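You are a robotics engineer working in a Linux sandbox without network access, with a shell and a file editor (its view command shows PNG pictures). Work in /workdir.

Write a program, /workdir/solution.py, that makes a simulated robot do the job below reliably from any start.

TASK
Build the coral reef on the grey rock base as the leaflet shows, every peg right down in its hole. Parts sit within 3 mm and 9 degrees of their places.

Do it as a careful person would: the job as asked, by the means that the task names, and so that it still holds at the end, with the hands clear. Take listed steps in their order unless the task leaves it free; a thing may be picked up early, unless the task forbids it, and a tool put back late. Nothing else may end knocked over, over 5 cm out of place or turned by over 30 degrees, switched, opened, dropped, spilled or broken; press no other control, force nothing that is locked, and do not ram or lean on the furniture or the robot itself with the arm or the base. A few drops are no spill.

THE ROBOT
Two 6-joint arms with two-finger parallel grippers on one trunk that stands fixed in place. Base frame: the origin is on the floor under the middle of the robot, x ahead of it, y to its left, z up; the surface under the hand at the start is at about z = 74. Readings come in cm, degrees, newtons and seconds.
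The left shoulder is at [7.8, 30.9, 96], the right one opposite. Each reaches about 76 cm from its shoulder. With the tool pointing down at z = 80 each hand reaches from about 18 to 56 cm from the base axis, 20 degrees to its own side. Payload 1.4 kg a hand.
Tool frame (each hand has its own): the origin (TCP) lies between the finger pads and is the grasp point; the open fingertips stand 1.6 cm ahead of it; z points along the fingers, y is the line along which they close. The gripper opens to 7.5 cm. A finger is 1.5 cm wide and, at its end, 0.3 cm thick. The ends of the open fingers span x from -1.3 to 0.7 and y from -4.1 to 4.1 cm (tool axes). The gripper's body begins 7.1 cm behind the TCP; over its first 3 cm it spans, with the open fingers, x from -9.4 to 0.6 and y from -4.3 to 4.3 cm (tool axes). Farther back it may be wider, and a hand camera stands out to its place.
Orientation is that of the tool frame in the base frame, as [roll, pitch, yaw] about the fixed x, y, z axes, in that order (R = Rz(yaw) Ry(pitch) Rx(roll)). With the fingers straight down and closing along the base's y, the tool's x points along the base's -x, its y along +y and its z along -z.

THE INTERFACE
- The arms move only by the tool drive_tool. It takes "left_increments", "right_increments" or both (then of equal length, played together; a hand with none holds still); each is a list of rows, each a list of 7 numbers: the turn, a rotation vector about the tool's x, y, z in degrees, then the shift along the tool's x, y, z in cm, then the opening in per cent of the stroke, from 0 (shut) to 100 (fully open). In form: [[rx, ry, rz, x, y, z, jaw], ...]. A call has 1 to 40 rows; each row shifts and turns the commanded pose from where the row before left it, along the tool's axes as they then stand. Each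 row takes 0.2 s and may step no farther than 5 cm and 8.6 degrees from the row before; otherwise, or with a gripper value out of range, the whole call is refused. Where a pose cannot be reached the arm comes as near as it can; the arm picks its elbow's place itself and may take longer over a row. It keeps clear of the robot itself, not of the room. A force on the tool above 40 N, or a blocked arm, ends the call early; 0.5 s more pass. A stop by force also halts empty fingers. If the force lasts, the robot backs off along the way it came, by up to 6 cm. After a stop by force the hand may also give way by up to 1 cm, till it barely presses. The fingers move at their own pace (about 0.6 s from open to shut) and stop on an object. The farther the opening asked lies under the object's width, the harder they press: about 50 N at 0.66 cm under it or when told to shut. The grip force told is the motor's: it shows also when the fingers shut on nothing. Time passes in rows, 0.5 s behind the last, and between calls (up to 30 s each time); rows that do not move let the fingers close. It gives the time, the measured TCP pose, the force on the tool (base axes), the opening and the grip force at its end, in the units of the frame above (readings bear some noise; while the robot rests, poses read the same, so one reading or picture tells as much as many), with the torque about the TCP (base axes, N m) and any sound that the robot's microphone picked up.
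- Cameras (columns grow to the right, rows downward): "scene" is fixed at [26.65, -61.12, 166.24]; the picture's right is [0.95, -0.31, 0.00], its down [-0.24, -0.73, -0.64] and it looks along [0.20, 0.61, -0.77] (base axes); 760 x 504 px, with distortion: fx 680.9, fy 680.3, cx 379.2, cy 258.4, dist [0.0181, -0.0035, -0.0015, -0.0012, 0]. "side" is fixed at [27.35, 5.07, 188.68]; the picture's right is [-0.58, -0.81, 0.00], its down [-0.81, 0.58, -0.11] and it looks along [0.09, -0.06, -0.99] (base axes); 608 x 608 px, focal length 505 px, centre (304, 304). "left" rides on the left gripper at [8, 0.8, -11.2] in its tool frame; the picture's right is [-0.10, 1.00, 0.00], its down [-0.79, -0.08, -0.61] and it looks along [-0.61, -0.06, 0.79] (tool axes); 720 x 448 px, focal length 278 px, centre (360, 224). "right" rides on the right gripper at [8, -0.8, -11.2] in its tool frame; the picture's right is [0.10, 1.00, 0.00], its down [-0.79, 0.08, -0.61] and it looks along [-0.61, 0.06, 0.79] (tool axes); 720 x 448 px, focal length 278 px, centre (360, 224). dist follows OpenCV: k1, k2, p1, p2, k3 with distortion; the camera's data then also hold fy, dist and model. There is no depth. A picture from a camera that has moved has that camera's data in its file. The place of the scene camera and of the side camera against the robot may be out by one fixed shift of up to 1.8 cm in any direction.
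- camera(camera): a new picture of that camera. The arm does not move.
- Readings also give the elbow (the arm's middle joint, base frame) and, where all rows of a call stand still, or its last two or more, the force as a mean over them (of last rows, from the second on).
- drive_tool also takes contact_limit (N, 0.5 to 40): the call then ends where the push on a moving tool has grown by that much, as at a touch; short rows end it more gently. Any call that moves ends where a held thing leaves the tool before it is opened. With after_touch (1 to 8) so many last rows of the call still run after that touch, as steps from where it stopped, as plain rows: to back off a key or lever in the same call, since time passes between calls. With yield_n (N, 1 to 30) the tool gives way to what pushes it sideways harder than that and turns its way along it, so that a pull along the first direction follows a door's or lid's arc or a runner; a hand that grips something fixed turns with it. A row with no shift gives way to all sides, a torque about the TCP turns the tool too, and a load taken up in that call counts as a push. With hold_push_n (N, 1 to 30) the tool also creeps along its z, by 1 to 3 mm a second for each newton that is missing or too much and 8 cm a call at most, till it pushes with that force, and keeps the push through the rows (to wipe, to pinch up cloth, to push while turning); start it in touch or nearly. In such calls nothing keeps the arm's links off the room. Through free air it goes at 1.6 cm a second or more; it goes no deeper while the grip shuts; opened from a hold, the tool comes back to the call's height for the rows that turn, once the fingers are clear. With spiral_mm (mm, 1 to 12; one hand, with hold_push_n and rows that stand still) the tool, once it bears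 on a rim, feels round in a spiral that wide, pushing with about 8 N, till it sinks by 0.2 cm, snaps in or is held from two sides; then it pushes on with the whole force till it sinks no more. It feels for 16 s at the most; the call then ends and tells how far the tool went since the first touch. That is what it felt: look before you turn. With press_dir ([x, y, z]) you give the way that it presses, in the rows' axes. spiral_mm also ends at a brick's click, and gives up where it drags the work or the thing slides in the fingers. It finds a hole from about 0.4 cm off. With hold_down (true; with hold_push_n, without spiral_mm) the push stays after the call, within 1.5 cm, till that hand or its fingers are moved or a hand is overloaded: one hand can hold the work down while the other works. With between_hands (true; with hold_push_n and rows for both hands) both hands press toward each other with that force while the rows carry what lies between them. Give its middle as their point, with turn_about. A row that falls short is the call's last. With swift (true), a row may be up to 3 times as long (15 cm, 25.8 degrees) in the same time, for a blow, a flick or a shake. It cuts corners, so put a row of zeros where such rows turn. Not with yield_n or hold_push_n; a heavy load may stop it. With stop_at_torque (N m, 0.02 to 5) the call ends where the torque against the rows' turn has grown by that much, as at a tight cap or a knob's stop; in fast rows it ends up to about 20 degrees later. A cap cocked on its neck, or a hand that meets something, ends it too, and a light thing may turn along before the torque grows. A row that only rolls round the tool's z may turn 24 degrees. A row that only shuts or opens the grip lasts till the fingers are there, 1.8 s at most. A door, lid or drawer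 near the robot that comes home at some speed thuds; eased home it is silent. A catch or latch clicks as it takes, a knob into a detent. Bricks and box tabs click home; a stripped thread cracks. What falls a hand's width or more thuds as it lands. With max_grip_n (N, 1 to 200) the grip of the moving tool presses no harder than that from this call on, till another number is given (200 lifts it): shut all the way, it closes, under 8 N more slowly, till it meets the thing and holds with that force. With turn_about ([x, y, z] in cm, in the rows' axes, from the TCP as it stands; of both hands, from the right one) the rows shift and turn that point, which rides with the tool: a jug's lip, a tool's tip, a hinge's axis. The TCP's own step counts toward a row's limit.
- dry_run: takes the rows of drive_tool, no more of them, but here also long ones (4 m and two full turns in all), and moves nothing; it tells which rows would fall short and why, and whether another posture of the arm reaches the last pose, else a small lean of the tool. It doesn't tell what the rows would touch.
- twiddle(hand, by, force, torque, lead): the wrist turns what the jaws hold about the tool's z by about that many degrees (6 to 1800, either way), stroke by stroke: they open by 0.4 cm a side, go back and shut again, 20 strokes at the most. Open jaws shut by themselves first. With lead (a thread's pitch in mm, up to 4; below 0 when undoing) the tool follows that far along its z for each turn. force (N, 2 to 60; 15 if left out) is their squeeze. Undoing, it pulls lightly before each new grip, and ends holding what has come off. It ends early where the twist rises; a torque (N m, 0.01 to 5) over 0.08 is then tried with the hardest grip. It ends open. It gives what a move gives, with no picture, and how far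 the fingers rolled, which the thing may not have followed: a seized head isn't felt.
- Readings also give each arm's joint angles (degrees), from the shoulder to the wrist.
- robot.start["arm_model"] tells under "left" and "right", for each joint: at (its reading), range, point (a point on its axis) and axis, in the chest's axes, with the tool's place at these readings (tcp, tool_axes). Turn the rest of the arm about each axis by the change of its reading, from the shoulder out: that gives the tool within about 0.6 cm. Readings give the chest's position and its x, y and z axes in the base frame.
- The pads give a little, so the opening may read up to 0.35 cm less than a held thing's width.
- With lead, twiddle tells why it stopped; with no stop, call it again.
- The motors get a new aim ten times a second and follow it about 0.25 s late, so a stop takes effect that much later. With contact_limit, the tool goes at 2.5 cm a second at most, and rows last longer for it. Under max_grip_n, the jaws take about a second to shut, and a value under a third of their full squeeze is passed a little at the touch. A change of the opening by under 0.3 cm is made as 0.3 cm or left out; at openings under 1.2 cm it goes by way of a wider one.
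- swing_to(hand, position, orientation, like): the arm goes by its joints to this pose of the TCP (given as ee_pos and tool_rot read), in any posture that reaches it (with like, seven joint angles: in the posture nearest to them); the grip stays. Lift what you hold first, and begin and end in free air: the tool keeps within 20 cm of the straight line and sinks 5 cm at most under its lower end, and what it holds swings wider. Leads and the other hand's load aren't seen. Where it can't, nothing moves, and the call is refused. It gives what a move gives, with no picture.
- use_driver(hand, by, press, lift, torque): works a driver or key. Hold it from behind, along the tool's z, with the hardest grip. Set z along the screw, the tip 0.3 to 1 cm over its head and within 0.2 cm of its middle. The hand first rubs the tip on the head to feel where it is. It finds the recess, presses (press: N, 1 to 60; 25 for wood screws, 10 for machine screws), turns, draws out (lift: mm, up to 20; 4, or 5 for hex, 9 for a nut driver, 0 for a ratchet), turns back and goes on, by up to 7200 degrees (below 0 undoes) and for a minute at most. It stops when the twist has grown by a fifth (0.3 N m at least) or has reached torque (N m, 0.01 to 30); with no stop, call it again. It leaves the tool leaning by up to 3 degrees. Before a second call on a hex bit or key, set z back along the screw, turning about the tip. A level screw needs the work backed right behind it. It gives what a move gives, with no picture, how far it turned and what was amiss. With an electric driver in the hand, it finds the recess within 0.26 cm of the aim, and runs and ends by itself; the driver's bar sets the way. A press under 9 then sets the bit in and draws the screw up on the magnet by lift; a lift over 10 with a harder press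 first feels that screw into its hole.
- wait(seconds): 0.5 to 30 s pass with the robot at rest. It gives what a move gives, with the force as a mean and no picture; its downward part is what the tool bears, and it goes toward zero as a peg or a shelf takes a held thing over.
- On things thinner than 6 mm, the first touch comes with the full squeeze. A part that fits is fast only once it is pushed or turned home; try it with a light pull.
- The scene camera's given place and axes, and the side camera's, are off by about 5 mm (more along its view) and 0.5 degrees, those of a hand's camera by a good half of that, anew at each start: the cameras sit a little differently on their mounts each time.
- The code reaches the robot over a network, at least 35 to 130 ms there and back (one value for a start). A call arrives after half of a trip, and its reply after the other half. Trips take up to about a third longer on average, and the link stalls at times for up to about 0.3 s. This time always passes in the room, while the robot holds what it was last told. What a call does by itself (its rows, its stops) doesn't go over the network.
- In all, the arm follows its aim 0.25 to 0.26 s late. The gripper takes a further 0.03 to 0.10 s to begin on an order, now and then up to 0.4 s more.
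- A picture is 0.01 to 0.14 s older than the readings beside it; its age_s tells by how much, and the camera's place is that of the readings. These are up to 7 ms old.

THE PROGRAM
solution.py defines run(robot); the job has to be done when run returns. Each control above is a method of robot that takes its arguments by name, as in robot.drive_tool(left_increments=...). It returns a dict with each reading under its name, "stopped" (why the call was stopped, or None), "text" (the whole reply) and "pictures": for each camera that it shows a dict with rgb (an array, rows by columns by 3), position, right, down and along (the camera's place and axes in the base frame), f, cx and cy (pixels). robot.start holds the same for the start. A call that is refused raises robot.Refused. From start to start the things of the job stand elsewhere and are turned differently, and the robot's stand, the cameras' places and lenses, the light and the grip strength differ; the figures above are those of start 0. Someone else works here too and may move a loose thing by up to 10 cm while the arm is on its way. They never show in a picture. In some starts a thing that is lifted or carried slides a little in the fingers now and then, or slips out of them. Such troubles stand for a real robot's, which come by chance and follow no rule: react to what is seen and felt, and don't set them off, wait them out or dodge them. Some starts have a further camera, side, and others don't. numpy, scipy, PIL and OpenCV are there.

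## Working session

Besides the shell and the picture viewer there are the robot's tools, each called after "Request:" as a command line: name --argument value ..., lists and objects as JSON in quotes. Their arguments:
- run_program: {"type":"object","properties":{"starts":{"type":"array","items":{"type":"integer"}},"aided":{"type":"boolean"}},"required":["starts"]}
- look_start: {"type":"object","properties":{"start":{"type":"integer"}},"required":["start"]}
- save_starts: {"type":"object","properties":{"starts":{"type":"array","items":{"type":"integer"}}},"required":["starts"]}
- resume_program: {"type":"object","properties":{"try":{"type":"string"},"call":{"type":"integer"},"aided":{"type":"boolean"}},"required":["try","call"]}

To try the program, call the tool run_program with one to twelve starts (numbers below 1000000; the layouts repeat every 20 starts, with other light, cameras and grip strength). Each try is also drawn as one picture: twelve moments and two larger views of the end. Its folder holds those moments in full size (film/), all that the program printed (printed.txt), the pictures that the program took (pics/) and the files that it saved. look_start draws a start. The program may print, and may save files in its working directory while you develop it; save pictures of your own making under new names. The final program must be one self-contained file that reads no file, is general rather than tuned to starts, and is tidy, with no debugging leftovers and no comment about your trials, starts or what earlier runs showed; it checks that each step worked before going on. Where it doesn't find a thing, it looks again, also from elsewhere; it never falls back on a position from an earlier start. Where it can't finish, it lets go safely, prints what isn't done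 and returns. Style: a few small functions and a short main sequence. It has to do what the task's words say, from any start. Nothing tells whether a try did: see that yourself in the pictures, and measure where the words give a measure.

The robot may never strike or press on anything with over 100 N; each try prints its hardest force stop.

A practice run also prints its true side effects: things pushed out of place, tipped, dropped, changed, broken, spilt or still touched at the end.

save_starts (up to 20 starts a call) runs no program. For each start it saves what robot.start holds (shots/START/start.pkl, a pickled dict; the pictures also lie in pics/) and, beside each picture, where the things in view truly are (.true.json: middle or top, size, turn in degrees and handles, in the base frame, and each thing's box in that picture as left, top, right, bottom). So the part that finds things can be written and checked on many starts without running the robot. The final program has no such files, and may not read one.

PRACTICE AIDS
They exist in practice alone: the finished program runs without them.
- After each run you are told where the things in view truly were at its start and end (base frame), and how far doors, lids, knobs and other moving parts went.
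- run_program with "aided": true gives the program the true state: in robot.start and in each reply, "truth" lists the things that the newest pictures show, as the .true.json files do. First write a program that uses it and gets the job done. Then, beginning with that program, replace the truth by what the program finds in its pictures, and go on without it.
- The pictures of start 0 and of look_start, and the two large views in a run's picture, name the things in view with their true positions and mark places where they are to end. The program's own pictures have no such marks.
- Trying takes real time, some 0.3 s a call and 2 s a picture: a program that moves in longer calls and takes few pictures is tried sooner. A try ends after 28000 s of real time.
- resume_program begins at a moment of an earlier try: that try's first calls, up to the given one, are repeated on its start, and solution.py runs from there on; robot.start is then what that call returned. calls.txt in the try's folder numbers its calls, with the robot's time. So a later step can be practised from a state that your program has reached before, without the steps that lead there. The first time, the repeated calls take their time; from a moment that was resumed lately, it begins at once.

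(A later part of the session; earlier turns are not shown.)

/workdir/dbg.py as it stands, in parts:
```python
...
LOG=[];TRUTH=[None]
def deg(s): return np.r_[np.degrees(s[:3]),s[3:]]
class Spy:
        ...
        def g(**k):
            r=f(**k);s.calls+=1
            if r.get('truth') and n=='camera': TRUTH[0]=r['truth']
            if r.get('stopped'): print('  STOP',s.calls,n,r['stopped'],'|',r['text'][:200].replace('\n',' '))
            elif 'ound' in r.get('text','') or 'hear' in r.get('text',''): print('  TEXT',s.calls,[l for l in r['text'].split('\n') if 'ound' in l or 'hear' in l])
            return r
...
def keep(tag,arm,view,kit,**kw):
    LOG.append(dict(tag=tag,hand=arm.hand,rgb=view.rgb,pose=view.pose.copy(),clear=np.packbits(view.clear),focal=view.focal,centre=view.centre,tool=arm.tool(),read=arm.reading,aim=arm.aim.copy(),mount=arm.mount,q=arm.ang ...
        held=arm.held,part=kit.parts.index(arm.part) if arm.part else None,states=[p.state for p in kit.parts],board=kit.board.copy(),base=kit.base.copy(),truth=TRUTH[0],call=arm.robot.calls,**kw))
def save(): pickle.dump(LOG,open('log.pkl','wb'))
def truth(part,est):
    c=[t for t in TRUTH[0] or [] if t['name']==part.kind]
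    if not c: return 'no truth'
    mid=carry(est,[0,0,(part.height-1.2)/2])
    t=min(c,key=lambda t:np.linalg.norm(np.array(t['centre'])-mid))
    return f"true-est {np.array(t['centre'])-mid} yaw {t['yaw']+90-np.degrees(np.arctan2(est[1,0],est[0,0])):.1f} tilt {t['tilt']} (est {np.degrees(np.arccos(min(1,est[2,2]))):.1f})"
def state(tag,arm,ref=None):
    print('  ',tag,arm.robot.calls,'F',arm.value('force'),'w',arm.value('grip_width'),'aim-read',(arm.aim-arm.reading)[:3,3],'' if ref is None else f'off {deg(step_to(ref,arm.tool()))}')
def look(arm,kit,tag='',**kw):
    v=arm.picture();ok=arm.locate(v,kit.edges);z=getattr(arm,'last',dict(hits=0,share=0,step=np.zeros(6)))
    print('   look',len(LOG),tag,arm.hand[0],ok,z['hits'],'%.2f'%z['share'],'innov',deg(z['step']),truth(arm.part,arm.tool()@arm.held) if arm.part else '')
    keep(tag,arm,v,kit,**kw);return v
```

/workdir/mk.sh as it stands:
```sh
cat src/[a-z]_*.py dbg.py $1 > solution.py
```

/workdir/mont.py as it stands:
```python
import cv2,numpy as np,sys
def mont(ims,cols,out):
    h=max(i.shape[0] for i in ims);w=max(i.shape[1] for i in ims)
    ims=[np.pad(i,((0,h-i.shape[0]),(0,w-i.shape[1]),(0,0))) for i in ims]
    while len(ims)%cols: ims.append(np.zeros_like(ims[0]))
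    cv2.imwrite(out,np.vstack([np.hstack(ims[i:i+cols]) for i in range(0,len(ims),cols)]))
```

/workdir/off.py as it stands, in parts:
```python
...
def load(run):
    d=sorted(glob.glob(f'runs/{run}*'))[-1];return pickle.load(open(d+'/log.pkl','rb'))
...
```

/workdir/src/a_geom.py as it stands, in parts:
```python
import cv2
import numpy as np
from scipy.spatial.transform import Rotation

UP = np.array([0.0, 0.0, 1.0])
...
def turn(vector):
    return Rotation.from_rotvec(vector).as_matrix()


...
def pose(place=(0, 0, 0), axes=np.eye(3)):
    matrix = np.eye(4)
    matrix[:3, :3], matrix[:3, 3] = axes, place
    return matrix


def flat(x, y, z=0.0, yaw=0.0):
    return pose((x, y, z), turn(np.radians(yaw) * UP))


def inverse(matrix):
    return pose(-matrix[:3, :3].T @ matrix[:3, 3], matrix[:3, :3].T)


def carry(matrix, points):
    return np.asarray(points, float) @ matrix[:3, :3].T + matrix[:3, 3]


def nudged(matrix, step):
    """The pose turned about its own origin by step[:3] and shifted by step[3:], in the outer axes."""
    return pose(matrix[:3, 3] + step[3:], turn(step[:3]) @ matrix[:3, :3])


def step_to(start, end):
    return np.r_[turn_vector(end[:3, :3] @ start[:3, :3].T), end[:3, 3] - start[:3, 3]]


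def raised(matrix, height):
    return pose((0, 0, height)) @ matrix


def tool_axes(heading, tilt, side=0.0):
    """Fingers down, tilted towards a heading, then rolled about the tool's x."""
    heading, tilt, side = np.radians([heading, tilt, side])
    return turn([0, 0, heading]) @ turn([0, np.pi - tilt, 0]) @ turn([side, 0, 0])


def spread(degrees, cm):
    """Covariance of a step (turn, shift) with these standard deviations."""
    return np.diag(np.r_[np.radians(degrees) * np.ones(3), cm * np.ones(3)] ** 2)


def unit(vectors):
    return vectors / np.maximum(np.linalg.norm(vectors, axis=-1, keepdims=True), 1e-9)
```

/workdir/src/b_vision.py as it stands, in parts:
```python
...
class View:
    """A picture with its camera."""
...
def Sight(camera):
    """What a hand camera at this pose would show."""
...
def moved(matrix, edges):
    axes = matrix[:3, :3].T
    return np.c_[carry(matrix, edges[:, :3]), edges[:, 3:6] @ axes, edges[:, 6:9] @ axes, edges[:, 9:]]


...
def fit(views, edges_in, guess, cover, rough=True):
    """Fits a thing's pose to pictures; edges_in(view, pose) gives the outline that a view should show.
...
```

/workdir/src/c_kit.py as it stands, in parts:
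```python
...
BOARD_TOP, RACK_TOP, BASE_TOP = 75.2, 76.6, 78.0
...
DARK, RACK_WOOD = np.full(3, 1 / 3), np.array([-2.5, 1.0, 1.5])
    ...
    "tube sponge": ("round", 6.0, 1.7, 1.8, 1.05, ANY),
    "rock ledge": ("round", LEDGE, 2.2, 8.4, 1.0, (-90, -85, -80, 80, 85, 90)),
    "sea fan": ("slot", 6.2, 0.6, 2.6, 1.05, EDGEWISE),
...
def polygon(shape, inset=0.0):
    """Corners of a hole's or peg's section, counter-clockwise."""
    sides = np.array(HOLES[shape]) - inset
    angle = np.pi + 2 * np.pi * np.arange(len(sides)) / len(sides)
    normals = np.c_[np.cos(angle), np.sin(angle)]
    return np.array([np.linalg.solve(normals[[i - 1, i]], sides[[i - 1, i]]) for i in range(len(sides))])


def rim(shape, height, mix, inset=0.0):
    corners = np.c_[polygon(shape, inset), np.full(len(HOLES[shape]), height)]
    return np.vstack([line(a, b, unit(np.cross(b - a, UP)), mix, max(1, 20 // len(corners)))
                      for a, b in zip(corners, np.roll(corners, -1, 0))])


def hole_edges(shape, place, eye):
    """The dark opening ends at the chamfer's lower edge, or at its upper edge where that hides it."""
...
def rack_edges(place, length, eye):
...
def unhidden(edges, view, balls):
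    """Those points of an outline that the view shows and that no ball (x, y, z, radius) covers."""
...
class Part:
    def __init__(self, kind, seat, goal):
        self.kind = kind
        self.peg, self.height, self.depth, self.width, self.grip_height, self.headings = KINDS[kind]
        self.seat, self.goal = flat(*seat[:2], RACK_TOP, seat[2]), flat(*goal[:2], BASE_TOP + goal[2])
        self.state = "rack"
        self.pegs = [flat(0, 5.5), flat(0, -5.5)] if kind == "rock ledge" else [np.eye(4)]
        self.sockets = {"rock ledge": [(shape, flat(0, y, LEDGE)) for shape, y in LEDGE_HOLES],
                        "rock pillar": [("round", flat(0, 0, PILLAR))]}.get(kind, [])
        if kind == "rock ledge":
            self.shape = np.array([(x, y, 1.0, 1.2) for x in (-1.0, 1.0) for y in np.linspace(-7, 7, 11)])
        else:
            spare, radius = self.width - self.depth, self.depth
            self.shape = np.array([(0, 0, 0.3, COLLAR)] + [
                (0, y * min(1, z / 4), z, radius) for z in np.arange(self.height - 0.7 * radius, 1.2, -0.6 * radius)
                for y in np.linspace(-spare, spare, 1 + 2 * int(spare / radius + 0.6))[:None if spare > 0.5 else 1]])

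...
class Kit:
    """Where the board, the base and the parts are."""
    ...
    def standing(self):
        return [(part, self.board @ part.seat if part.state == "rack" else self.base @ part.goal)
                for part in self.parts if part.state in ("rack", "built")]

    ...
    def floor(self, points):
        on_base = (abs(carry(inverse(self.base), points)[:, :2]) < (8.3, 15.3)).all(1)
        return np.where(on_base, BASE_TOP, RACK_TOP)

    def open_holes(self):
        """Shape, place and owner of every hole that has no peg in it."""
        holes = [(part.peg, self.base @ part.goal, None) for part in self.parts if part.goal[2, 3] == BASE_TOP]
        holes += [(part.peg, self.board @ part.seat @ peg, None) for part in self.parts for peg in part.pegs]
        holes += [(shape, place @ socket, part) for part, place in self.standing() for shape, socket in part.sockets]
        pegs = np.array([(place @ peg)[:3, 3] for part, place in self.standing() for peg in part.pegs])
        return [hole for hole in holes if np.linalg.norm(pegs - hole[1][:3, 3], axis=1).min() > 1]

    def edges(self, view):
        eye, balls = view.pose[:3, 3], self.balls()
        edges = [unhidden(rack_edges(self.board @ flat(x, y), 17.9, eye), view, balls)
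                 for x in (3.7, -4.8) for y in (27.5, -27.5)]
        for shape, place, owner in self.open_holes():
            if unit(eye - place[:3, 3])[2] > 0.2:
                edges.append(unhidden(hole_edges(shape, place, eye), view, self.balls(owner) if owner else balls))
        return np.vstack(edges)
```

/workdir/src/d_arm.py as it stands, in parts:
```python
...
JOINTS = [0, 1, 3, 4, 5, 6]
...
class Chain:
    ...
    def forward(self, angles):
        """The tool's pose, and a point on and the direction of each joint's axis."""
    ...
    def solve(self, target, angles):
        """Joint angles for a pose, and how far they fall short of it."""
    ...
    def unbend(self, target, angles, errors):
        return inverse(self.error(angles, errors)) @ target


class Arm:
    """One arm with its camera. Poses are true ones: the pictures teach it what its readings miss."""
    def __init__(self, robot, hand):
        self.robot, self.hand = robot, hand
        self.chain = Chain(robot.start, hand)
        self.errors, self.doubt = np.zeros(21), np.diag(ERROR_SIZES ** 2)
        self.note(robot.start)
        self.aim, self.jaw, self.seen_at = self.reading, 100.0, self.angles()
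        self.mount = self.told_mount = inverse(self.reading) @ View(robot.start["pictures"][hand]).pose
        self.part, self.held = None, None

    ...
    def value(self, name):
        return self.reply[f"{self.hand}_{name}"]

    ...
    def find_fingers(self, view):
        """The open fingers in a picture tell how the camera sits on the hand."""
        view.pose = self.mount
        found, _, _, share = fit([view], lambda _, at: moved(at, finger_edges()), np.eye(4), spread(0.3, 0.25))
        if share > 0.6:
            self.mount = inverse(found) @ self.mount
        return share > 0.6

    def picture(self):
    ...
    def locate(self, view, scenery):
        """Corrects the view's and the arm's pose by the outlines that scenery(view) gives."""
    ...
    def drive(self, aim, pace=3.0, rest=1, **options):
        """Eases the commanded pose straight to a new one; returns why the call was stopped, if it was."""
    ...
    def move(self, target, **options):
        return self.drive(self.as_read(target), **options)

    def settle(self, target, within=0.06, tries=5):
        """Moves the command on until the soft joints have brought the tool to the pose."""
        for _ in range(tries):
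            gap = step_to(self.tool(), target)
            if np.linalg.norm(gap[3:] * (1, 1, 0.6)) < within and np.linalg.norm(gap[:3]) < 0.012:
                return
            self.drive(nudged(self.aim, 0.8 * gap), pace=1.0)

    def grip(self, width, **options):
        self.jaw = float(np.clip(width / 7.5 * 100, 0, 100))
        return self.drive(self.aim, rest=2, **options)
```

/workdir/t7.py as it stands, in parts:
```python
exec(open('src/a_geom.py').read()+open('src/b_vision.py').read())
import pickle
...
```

View /workdir/v/a.png

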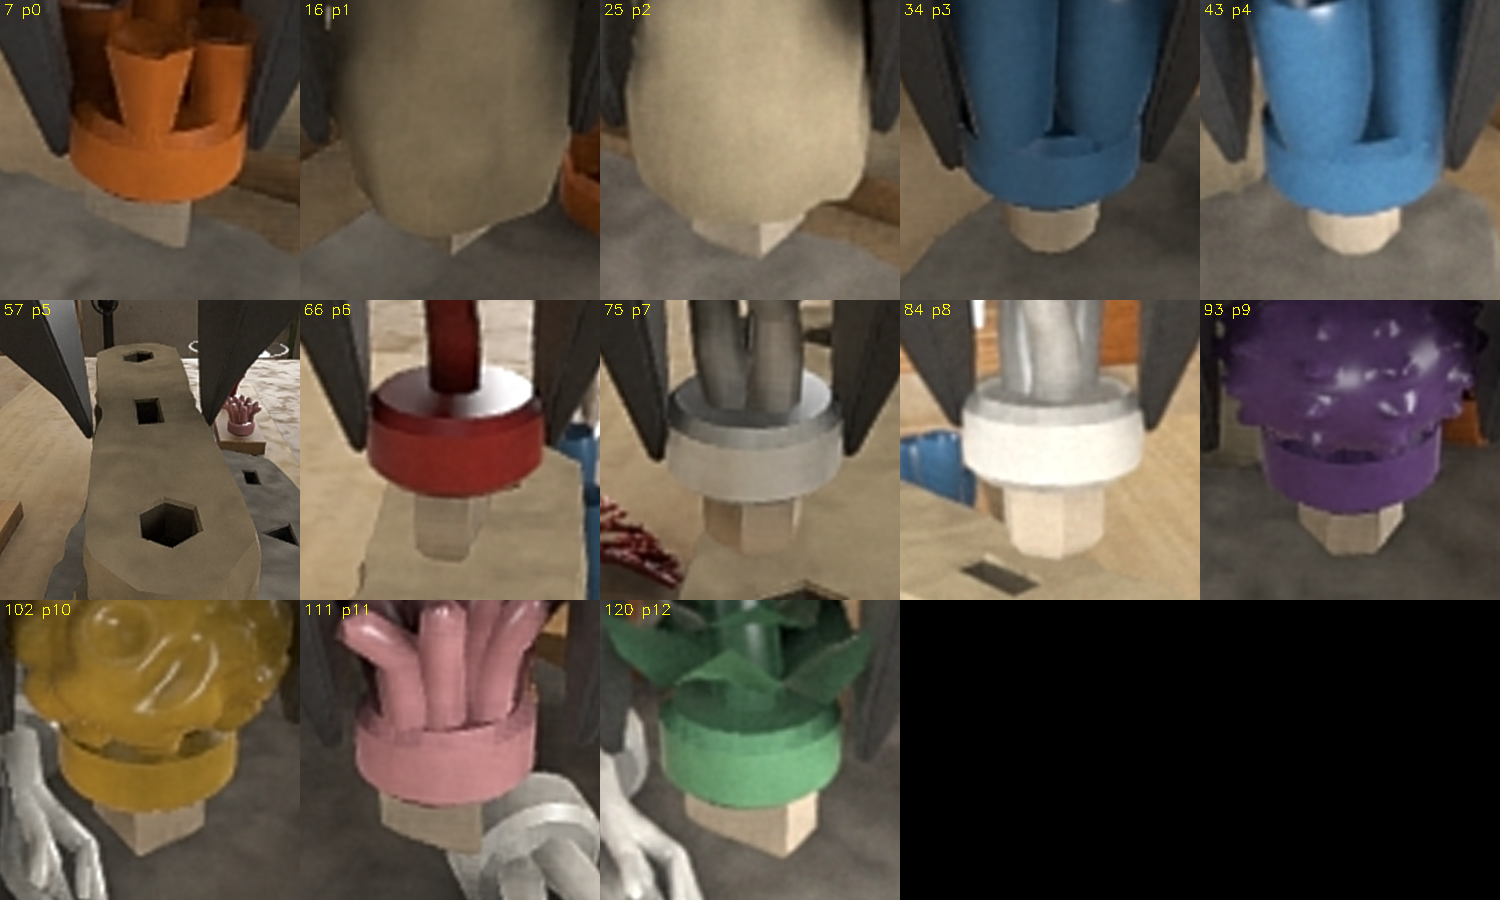

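```bash
cd /workdir && cat > src/e_plan.py <<'EOF'
# ---------------------------------------------------------------- choosing grips, viewpoints and ways

def hand_balls(width):
    """The fingers, the body and the camera on its stalk as balls in the tool frame."""
    balls = [(x, side * (width / 2 + radius), z, radius) for side in (-1, 1)
             for z, radius in ((1.3, 0.3), (0.8, 0.3), (0.2, 0.3), (-0.5, 0.35), (-1.2, 0.4), (-2, 0.5), (-3.2, 0.7),
                               (-4.5, 0.9), (-6, 0.9))
             for x in np.linspace(0.7 - radius, -0.5 - 0.75 * (1.3 - z) + radius, 5)]
    balls += [(x, y, -8.6, 1.5) for x in (-0.9, -3.2, -5.6, -7.9) for y in (-4, -2, 0, 2, 4)]
    balls += [(-4.4, 0, z, 3.5) for z in (-12, -16, -20)]
    return np.array(balls + [(x, 0, -12.5, 0.9) for x in (0, 2, 4, 6)] + [(8.6, 0, -12, 2.0)])


def placed(matrix, balls):
    return np.c_[carry(matrix, balls[:, :3]), balls[:, 3]]


def arm_balls(arm, tool=None, angles=None):
    joints = arm.chain.forward(arm.angles() if angles is None else angles)[1]
    links = np.vstack([np.linspace(a, b, 5) for a, b in zip(joints[1:4], joints[2:5])])
    hand = placed(arm.tool() if tool is None else tool, hand_balls(arm.value("grip_width")))
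    return np.vstack([hand, np.c_[links, np.full(len(links), 4.5)]])


def gap_between(balls, others):
    return (cdist(balls[:, :3], others[:, :3]) - balls[:, 3:] - others[:, 3]).min()


def clearance(kit, balls, without=None, floor_too=slice(None)):
    """The narrowest gap between some balls and the parts and the floor around."""
    over_floor = balls[:, 2] - balls[:, 3] - kit.floor(balls[:, :3])
    return min(gap_between(balls, kit.balls(without)), over_floor[floor_too].min())


def comfort(arm, poses):
    """How many degrees the joints stay clear of their stops and the elbow of being straight, and their last angles."""
    worst, angles = np.inf, np.radians([0, 30, 80, 40, 90, 0])
    for target in poses:
        angles, short = arm.chain.solve(arm.chain.unbend(target, angles, arm.errors), angles)
        room = np.degrees([*(angles - arm.chain.limits[:, 0]), *(arm.chain.limits[:, 1] - angles)])
        worst = min(worst, room.min(), room[2] - 22, np.inf if short < 0.02 else -99)
        if worst < 0:
            break
    return worst, angles


def outlook(kit, camera, foot, balls):
    """A mark from 0 to 1 for what a camera sees of the kit and of a part's foot."""
    view = Sight(camera)
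    return min(len(kit.edges(view, balls)), 100) / 200 + len(unhidden(foot, view, balls)) / len(foot) / 2


def grips(arms, kit, part, start, end):
    """Ways to take a part from one pose to another as (mark, arm, grasp, opening), the best first."""
    ways, others, foot = [], kit.balls(part), rim("round", 0, DARK, -0.6)
    for heading in part.headings:
        for tilt in range(10, 46, 5):
            for side in range(-18, 19, 3) if len(part.pegs) > 1 else [0]:
                grasp, opening = part.grasp(heading, tilt, side)
                hand = hand_balls(opening)
                gap = min(clearance(kit, placed(at @ grasp, hand), part, hand[:, 2] < -3) for at in (start, end))
                if gap > 0.3:
                    askew = np.degrees(np.arccos(min(1, abs(grasp[0, 1])))) if len(part.pegs) > 1 else 0
                    mark = 2 * min(gap, 1.5) - ((tilt - 25) / 15) ** 2 - askew
                    ways += [(mark, arm, grasp, opening, (heading, tilt, side, gap, askew)) for arm in arms]
    found = []
    for mark, arm, grasp, opening, info in sorted(ways, key=lambda way: -way[0]):
        if found and mark + 7 < max(way[0] for way in found):
            break
        room, _ = comfort(arm, [raised(at @ grasp, height) for at in (start, end) for height in (0, 8)])
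        if room > 0:
            seen = sum(outlook(kit, at @ grasp @ arm.mount, moved(at, foot), others) for at in (start, end))
            found.append((mark + 3 * min(room / 25, 1) + 2 * seen, arm, grasp, opening, (*info, room, seen)))
    return sorted(found, key=lambda way: -way[0])


def viewpoints(arm, busy, kit, place):
    """Poses from which an arm sees, from the side, the foot of what the busy arm holds; the best first."""
    point, busy_balls = place[:3, 3], arm_balls(busy)
    sight = unit((point - (busy.tool() @ busy.mount)[:3, 3]) * (1, 1, 0))
    foot = moved(place, np.vstack([rim("round", z, DARK, -0.6) for z in (0.2, -0.8)]))
    balls, ways = np.vstack([kit.balls(), busy_balls]), []
    for bearing, far, high, aside, tilt in product(range(-105, 106, 15), (19, 24), (8, 13), (-32, 32), (20, 35)):
        towards = turn(np.radians(bearing) * UP)[:, 0]
        tool = pose(axes=tool_axes(bearing + aside, tilt))
        tool[:3, 3] = point - far * towards + high * UP - (tool @ arm.mount)[:3, 3]
        hand = placed(tool, hand_balls(7.5))
        if (gap := min(clearance(kit, hand) - 2.5, gap_between(hand, busy_balls) - 4)) > 0:
            mark = min(gap, 3) / 3 + 3 * min(abs(np.cross(sight, towards)[2]), 0.9) - far / 8 - high / 10
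            ways.append((mark, tool, (bearing, far, high, aside, tilt, gap)))
    found = []
    for mark, tool, info in sorted(ways, key=lambda way: -way[0]):
        if found and mark + 6 < max(way[0] for way in found) + 0.5:
            break
        room, angles = comfort(arm, [tool])
        if room > 8 and gap_between(arm_balls(arm, tool, angles), busy_balls) > 3:
            seen = outlook(kit, tool @ arm.mount, foot, balls)
            found.append((mark + 6 * seen, tool, (*info, room, seen)))
    return sorted(found, key=lambda way: -way[0])


def travel(arm, kit, target):
    """Takes the hand and its load to a pose: up, across above everything on the way, and down."""
    start, balls = arm.tool(), hand_balls(max(arm.value("grip_width"), arm.jaw * 0.075))
    if arm.part:
        pegs = [(*carry(arm.held @ peg, (0, 0, -0.5)), 0.9) for peg in arm.part.pegs]
        balls = np.vstack([balls, arm.part.balls(arm.held), pegs])
    for level in np.arange(min(start[2, 3], target[2, 3]), 110):
        first, last = (raised(end, max(0, level - end[2, 3])) for end in (start, target))
        way = [nudged(first, share * step_to(first, last)) for share in np.linspace(0, 1, 16)]
        if min(clearance(kit, placed(tool, balls)) for tool in way) > 1.8:
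            break
    stops = [stop for stop, end in ((first, start), (last, target)) if stop[2, 3] > end[2, 3] + 0.3]
    for stop in stops + [target]:
        if why := arm.move(stop, rest=2 if stop is target else 0):
            return why
EOF
python3 - <<'EOF'
s=open('src/a_geom.py').read()
s=s.replace("import cv2\nimport numpy as np\n","from itertools import product\n\nimport cv2\nimport numpy as np\nfrom scipy.spatial.distance import cdist\n")
open('src/a_geom.py','w').write(s)
s=open('src/c_kit.py').read()
s=s.replace('''    def edges(self, view):
        eye, balls = view.pose[:3, 3], self.balls()
        edges = [unhidden(rack_edges(self.board @ flat(x, y), 17.9, eye), view, balls)
                 for x in (3.7, -4.8) for y in (27.5, -27.5)]
        for shape, place, owner in self.open_holes():
            if unit(eye - place[:3, 3])[2] > 0.2:
                edges.append(unhidden(hole_edges(shape, place, eye), view, self.balls(owner) if owner else balls))
        return np.vstack(edges)
''','''    def edges(self, view, balls):
        """The outlines of the racks and the open holes that a view shows between the balls."""
        eye = view.pose[:3, 3]
        edges = [rack_edges(self.board @ flat(x, y), 17.9, eye) for x in (3.7, -4.8) for y in (27.5, -27.5)]
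        edges += [hole_edges(shape, place, eye) for shape, place in self.open_holes()
                  if unit(eye - place[:3, 3])[2] > 0.17]
        return unhidden(np.vstack(edges), view, balls)
''')
s=s.replace('''        """Shape, place and owner of every hole that has no peg in it."""
        holes = [(part.peg, self.base @ part.goal, None) for part in self.parts if part.goal[2, 3] == BASE_TOP]
        holes += [(part.peg, self.board @ part.seat @ peg, None) for part in self.parts for peg in part.pegs]
        holes += [(shape, place @ socket, part) for part, place in self.standing() for shape, socket in part.sockets]
''','''        """Shape and place of every hole that has no peg in it."""
        holes = [(part.peg, self.base @ part.goal) for part in self.parts if part.goal[2, 3] == BASE_TOP]
        holes += [(part.peg, self.board @ part.seat @ peg) for part in self.parts for peg in part.pegs]
        holes += [(shape, place @ socket) for part, place in self.standing() for shape, socket in part.sockets]
''')
s=s.replace('''            self.shape = np.array([(x, y, 1.0, 1.2) for x in (-1.0, 1.0) for y in np.linspace(-7, 7, 11)])
''','''            self.shape = np.array([(x, y, 0.95, 1.15) for x in (-1.1, 0, 1.1) for y in np.linspace(-7.2, 7.2, 13)])
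        elif kind == "rock pillar":
            self.shape = np.array([(0, 0, z, 1.75) for z in (0.8, 1.6, 2.3)] + [
                (x, y, 3.4, 0.7) for x, y in polygon("hexagon", -0.15)])
''')
s=s.replace('1.0, (-90, -85, -80, 80, 85, 90)),','0.7, (-90, 90)),')
open('src/c_kit.py','w').write(s)
s=open('dbg.py').read()
s=s.replace("v=arm.picture();ok=arm.locate(v,kit.edges)","v=arm.picture();balls=np.vstack([kit.balls()]+[a.part.balls(a.tool()@a.held) for a in ARMS if a.part]+[arm_balls(a) for a in ARMS if a is not arm]);ok=arm.locate(v,lambda v:kit.edges(v,balls))")
s=s.replace("LOG=[];","import builtins\nOUT=open('out.txt','w')\ndef print(*a): builtins.print(*a,file=OUT,flush=True)\nARMS=[];LOG=[];")
s=s.replace("truth=TRUTH[0],","truth=TRUTH[0],others=[(a.hand,a.tool(),a.held,kit.parts.index(a.part) if a.part else None,arm_balls(a)) for a in ARMS if a is not arm],")
open('dbg.py','w').write(s)
EOF
cat > t11.py <<'EOF'
exec(open('off.py').read())
st=pickle.load(open('shots/13/start.pkl','rb'))
class R:start=dict(st)
arms=[Arm(R,h) for h in('left','right')]
kit=Kit(flat(50.8,13))
for p in kit.parts:
    t=time.time();g=grips(arms,kit,p,kit.board@p.seat,kit.base@p.goal)
    m,a,G,o,i=g[0];print(p.kind,a.hand,np.array(i),'%.1fs'%(time.time()-t))
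    p.state='held';P=raised(kit.base@p.goal,2.5);b=arms[a is arms[0]]
    q=np.zeros(7);q[JOINTS]=np.degrees(comfort(a,[P@G])[1]);a.reading=P@G;a.reply={**a.reply,a.hand+'_joint angles':q,a.hand+'_grip_width':o-1.8}
    t=time.time();v=viewpoints(b,a,kit,P)
    for m,T,i in v[:2]: print('       %.2f'%m,np.array(i),T[:3,3],'%.1fs'%(time.time()-t))
    p.state='built'
EOF
python3 t11.py
```

```text
cup coral left [30.   25.    0.    2.32  0.   31.52  1.79] 1.8s
rock pillar left [-45.    25.     0.     1.74   0.    42.21   2.  ] 0.3s
       4.83 [60.   24.    8.   32.   35.    0.63 46.57  0.95] [40.81 10.6  83.97] 0.1s
rock pillar left [ 0.   40.    0.    0.81  0.   31.53  1.77] 1.7s
tube sponge left [-30.    30.     0.     1.85   0.    26.41   1.68] 1.1s
       4.35 [60.   24.    8.   32.   35.    0.04 25.47  0.91] [40.01 16.9  83.97] 0.3s
       4.29 [75.   24.    8.   32.   35.    0.7   8.94  0.86] [42.5  13.75 83.97] 0.3s
tube sponge right [30.   30.    0.    1.56  0.   31.35  1.74] 0.7s
       4.27 [-75.    24.     8.   -32.    35.     0.65  28.73   0.86] [42.48 12.19 83.99] 0.2s
rock ledge left [-90.    40.   -15.     1.85  15.     1.17   1.59] 3.1s
       4.32 [ 45.    24.    13.   -32.    35.     1.9   45.9    0.92] [49.45 -0.34 93.17] 0.3s
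       3.80 [ 45.    24.     8.   -32.    35.     1.66  54.35   0.77] [49.45 -0.34 88.17] 0.3s
sea fan left [-75.    35.     0.     0.88   0.    24.82   1.79] 0.6s
       4.74 [30.   24.    8.   32.   35.    0.63 48.76  0.94] [38.62 12.75 90.37] 0.1s
staghorn coral left [-75.    35.     0.     0.84   0.    21.29   1.79] 0.8s
       4.35 [45.   24.    8.   32.   35.    0.31 35.83  0.92] [39.21 14.78 90.37] 0.2s
       3.60 [ 45.    24.     8.   -32.    35.     0.32  32.05   0.8 ] [49.45  5.66 90.37] 0.2s
staghorn coral right [75.   45.    0.    0.85  0.    9.97  2.  ] 0.7s
       4.48 [-30.    24.     8.   -32.    35.     0.16  61.94   0.92] [38.65  7.19 90.39] 0.3s
       4.30 [-30.    24.     8.    32.    35.     1.29  64.86   0.83] [46.21 18.71 90.39] 0.3s
sea urchin left [ 0.   25.    0.    2.17  0.   48.17  2.  ] 0.1s
       4.64 [90.   24.    8.   32.   35.    0.07 32.1   0.95] [38.82  2.66 83.97] 0.1s
brain coral left [-30.    30.     0.     1.16   0.    57.25   1.97] 0.3s
       4.64 [60.   24.    8.   32.   35.    0.06 55.58  0.95] [33.81 14.4  83.97] 0.2s
       4.28 [75.   24.    8.   32.   35.    0.68 47.88  0.86] [36.3  11.25 83.97] 0.2s
sea anemone right [30.   30.    0.    1.35  0.   28.2   2.  ] 0.2s
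       3.95 [-75.    24.     8.   -32.    35.     0.64  14.93   0.81] [35.58 20.89 83.99] 0.2s
       1.12 [-75.    24.    13.   -32.    20.     0.25  21.9    0.44] [36.05 22.42 85.78] 0.2s
plate coral right [30.   30.    0.    1.22  0.   47.85  1.71] 0.4s
       4.08 [-75.    24.     8.   -32.    35.     0.64  27.67   0.83] [36.28 14.69 83.99] 0.2s
```

```bash
cd /workdir && python3 - <<'EOF'
s=open('src/e_plan.py').read()
s=s.replace("(19, 24), (8, 13), (-32, 32), (20, 35)","(24, 27, 31), (9, 13), (-35, 35), (22, 36)")
s=s.replace('''                    ways += [(mark, arm, grasp, opening, (heading, tilt, side, gap, askew)) for arm in arms]
''','''                    ways += [(mark - abs(heading + 30 * arm.side) / 60, arm, grasp, opening, (heading, tilt, side, gap, askew))
                             for arm in arms]
''')
open('src/e_plan.py','w').write(s)
s=open('src/d_arm.py').read()
s=s.replace("self.robot, self.hand = robot, hand",'self.robot, self.hand, self.side = robot, hand, 1 if hand == "left" else -1')
open('src/d_arm.py','w').write(s)
EOF
python3 t11.py
cat > exp7.py <<'EOF'
PARK={'left':pose((33,42,98),tool_axes(0,10)),'right':pose((33,-42,98),tool_axes(0,10))}
def lower(arm,target,heights):
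    for h in heights:
        gap=step_to(arm.tool(),raised(target,h))
        if why:=arm.drive(nudged(arm.aim,gap*[.6,.6,.6,.8,.8,.8]),pace=.5): return why
def rise(arm,T,h):
    for _ in range(12):
        gap=step_to(arm.tool(),raised(T,h))
        if gap[5]<.3: return
        if why:=arm.drive(nudged(arm.aim,np.r_[.5*gap[:5],min(gap[5]+.3,1.2)]),pace=.4,rest=0): return why
def pick(arm,kit,part,grasp,opening):
    T=kit.board@part.seat@grasp;arm.jaw=opening/.075
    travel(arm,kit,raised(T,part.height+2));look(arm,kit,'above')
    arm.move(raised(T,2.0),pace=1.5,rest=2);look(arm,kit,'pre')
    lower(arm,T,(1.2,.5,0,0));state('at',arm,T)
    arm.settle(T,within=.12,tries=3)
    ledge=len(part.pegs)>1
    arm.grip(0,max_grip_n=12 if ledge else 200)
    if ledge: arm.grip(0)
    look(arm,kit,'shut');state('shut',arm,T);T=arm.tool()
    arm.part,arm.held,part.state=part,inverse(T)@kit.board@part.seat,'held'
    if ledge:
        for h in(1,1.7):
            rise(arm,T,h);state('lift',arm,T);look(arm,kit,'lift')
        arm.grip(0,max_grip_n=25)
    rise(arm,T,3.5 if ledge else 2);state('lift',arm,T);look(arm,kit,'lift')
    if ledge:
        arm.grip(0,max_grip_n=200);arm.grip(0);state('hard',arm,T)
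        y=arm.held[:3,0];w=np.cross(y,[0,np.sign(y[1]),0]);c=carry(arm.held,(0,0,1.2))
        arm.held=pose(c)@pose(axes=turn(unit(w)*np.arcsin(np.linalg.norm(w))))@pose(-c)@arm.held
        v=look(arm,kit,'snap');ledge_fit(arm,part,[v],spread(4,.4))
def ledge_fit(arm,part,views,cover):
    balls=placed(arm.tool(),hand_balls(arm.value('grip_width')))[:90]
    f,left,hits,share=fit(views,lambda v,at:unhidden(np.vstack([hole_edges(s,at@k,v.pose[:3,3]) for s,k in part.sockets]),v,balls),arm.tool()@arm.held,cover)
    print('   ledge fit',hits,share,deg(step_to(arm.tool()@arm.held,f)),deg(np.sqrt(np.diag(left))),truth(part,f))
    if share>.6: arm.held=inverse(arm.tool())@f
def place(arm,kit,part,opening):
    other=ARMS[arm is ARMS[0]]
    goal=lambda:kit.base@part.goal@inverse(arm.held)
    travel(arm,kit,raised(goal(),4.0));v=look(arm,kit,'over')
    if arm.value('grip_width')<1: raise StopIteration
    vp=viewpoints(other,arm,kit,arm.tool()@arm.held);print('   viewpoint',np.array(vp[0][2]) if vp else None)
    if vp:
        travel(other,kit,vp[0][1]);w=look(other,kit,'obs');print('      ',truth(part,arm.tool()@arm.held))
        if len(part.pegs)>1: ledge_fit(arm,part,[v,w],spread(2,.4))
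    G=goal()
    lower(arm,G,(3.0,2.4,1.9));look(arm,kit,'hover')
    lower(arm,G,(1.65,1.4));state('hover',arm,G)
    H=[]
    for k in range(14):
        gap=step_to(arm.tool(),G);H.append(-gap[5])
        if len(H)>3 and H[-4]-H[-1]<.15 or H[-1]<-.8: break
        arm.drive(nudged(arm.aim,gap*[0,0,0,.6,.6,0]*(H[-1]>.8)+[0,0,0,0,0,-.3]),pace=.3)
    print('   down',np.array(H));state('down',arm,G)
    arm.drive(raised(arm.aim,.6),pace=.3)
    arm.grip(opening,max_grip_n=200);state('open',arm,G)
    arm.part=None;part.state='built';look(arm,kit,'open');print('   END',part.kind,truth(part,kit.base@part.goal))
    arm.drive(raised(arm.aim,part.height+2),pace=1.5)
    travel(other,kit,PARK[other.hand])
def run(robot):
    robot=Spy(robot)
    b=[t for t in robot.start['truth'] if t['name']=='rock base'][0]
    kit=Kit(flat(*b['centre'][:2],0,b['yaw']+90));arms=L,R=Arm(robot,'left'),Arm(robot,'right');ARMS[:]=arms
    try:
        for a in arms: print(a.find_fingers(View(robot.start['pictures'][a.hand])))
        R.move(pose((47,-14,92),tool_axes(30,25)),rest=2);look(R,kit);R.move(PARK['right'])
        L.move(pose((52,26,92),tool_axes(-10,20)),rest=2);look(L,kit)
        last=L
        for p in kit.parts:
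            m,arm,grasp,opening,info=grips(arms,kit,p,kit.board@p.seat,kit.base@p.goal)[0]
            print(p.kind,arm.hand,np.array(info),'t',last.reply['time'],'call',robot.calls)
            if arm is not last: travel(last,kit,PARK[last.hand]);last=arm
            try: pick(arm,kit,p,grasp,opening);place(arm,kit,p,opening)
            except StopIteration:
                print('   LOST',p.kind);arm.part=None;p.state='lost';travel(arm,kit,PARK[arm.hand])
                r=robot.camera(camera='scene');LOG.append(dict(tag='scene',pic=r['pictures']['scene'],truth=r['truth']));print([t for t in r['truth'] if t['name']==p.kind])
        travel(last,kit,PARK[last.hand])
    finally: save()
EOF
sh mk.sh exp7.py; (cd /tmp && python3 -c "import sys;sys.path.insert(0,'/workdir');import solution")
```

```text
cup coral left [-30.    20.     0.     1.57   0.    35.53   1.8 ] 0.4s
       5.14 [45.   27.    9.   35.   36.    3.33 68.42  0.95] [36.43  6.83 85.2 ] 0.2s
rock pillar left [-45.    25.     0.     1.74   0.    42.21   2.  ] 0.1s
       5.14 [45.   27.    9.   35.   36.    3.36 59.92  0.95] [36.43 12.33 85.2 ] 0.2s
rock pillar right [30.   40.    0.    1.23  0.   31.36  1.27] 1.3s
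       4.96 [-75.    27.     9.   -35.    36.     3.13   8.35   0.92] [41.85 21.56 85.22] 0.2s
tube sponge left [-30.    30.     0.     1.85   0.    26.41   1.68] 0.3s
       4.86 [60.   27.    9.   35.   36.    3.32 42.85  0.91] [37.83 14.29 85.2 ] 0.2s
       4.58 [75.   27.    9.   35.   36.    3.11 29.59  0.86] [41.07 10.67 85.2 ] 0.2s
tube sponge right [30.   30.    0.    1.56  0.   31.35  1.74] 0.2s
       4.86 [-60.    27.     9.   -35.    36.     3.27  47.01   0.91] [37.82 11.64 85.22] 0.3s
       4.58 [-75.    27.     9.   -35.    36.     3.13  19.9    0.86] [41.05 15.26 85.22] 0.3s
rock ledge left [-90.    40.   -15.     1.85  15.     1.17   1.59] 3.1s
       4.86 [ 45.    24.     9.   -35.    36.     2.3   54.12   0.92] [49.69 -0.98 89.4 ] 0.2s
sea fan left [-75.    35.     0.     0.88   0.    24.82   1.79] 0.3s
       5.05 [30.   27.    9.   35.   36.    3.97 58.2   0.94] [35.43 11.59 91.6 ] 0.2s
staghorn coral left [-75.    35.     0.     0.84   0.    21.29   1.79] 0.5s
       5.05 [30.   27.    9.   35.   36.    3.34 39.05  0.94] [35.43 17.59 91.6 ] 0.2s
staghorn coral right [75.   45.    0.    0.85  0.    9.97  2.  ] 0.7s
       4.99 [-30.    24.     9.    35.    36.     1.99  63.84   0.92] [46.29 19.4  91.62] 0.2s
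sea urchin left [ 0.   25.    0.    2.17  0.   48.17  2.  ] 0.2s
       5.14 [90.   27.    9.   35.   36.    3.36 26.9   0.95] [38.24 -0.68 85.2 ] 0.2s
brain coral left [-30.    30.     0.     1.16   0.    57.25   1.97] 0.2s
       5.14 [60.   27.    9.   35.   36.    3.29 63.04  0.95] [31.63 11.79 85.2 ] 0.2s
sea anemone right [30.   30.    0.    1.35  0.   28.2   2.  ] 0.1s
       5.14 [-60.    27.     9.   -35.    36.     3.25  31.35   0.95] [30.92 20.34 85.22] 0.2s
plate coral right [30.   30.    0.    1.22  0.   47.85  1.71] 0.2s
       5.14 [-60.    27.     9.   -35.    36.     3.25  45.63   0.95] [31.62 14.14 85.22] 0.2s
       4.39 [-75.    27.     9.   -35.    36.     3.97  17.7    0.83] [34.85 17.76 85.22] 0.2s
```

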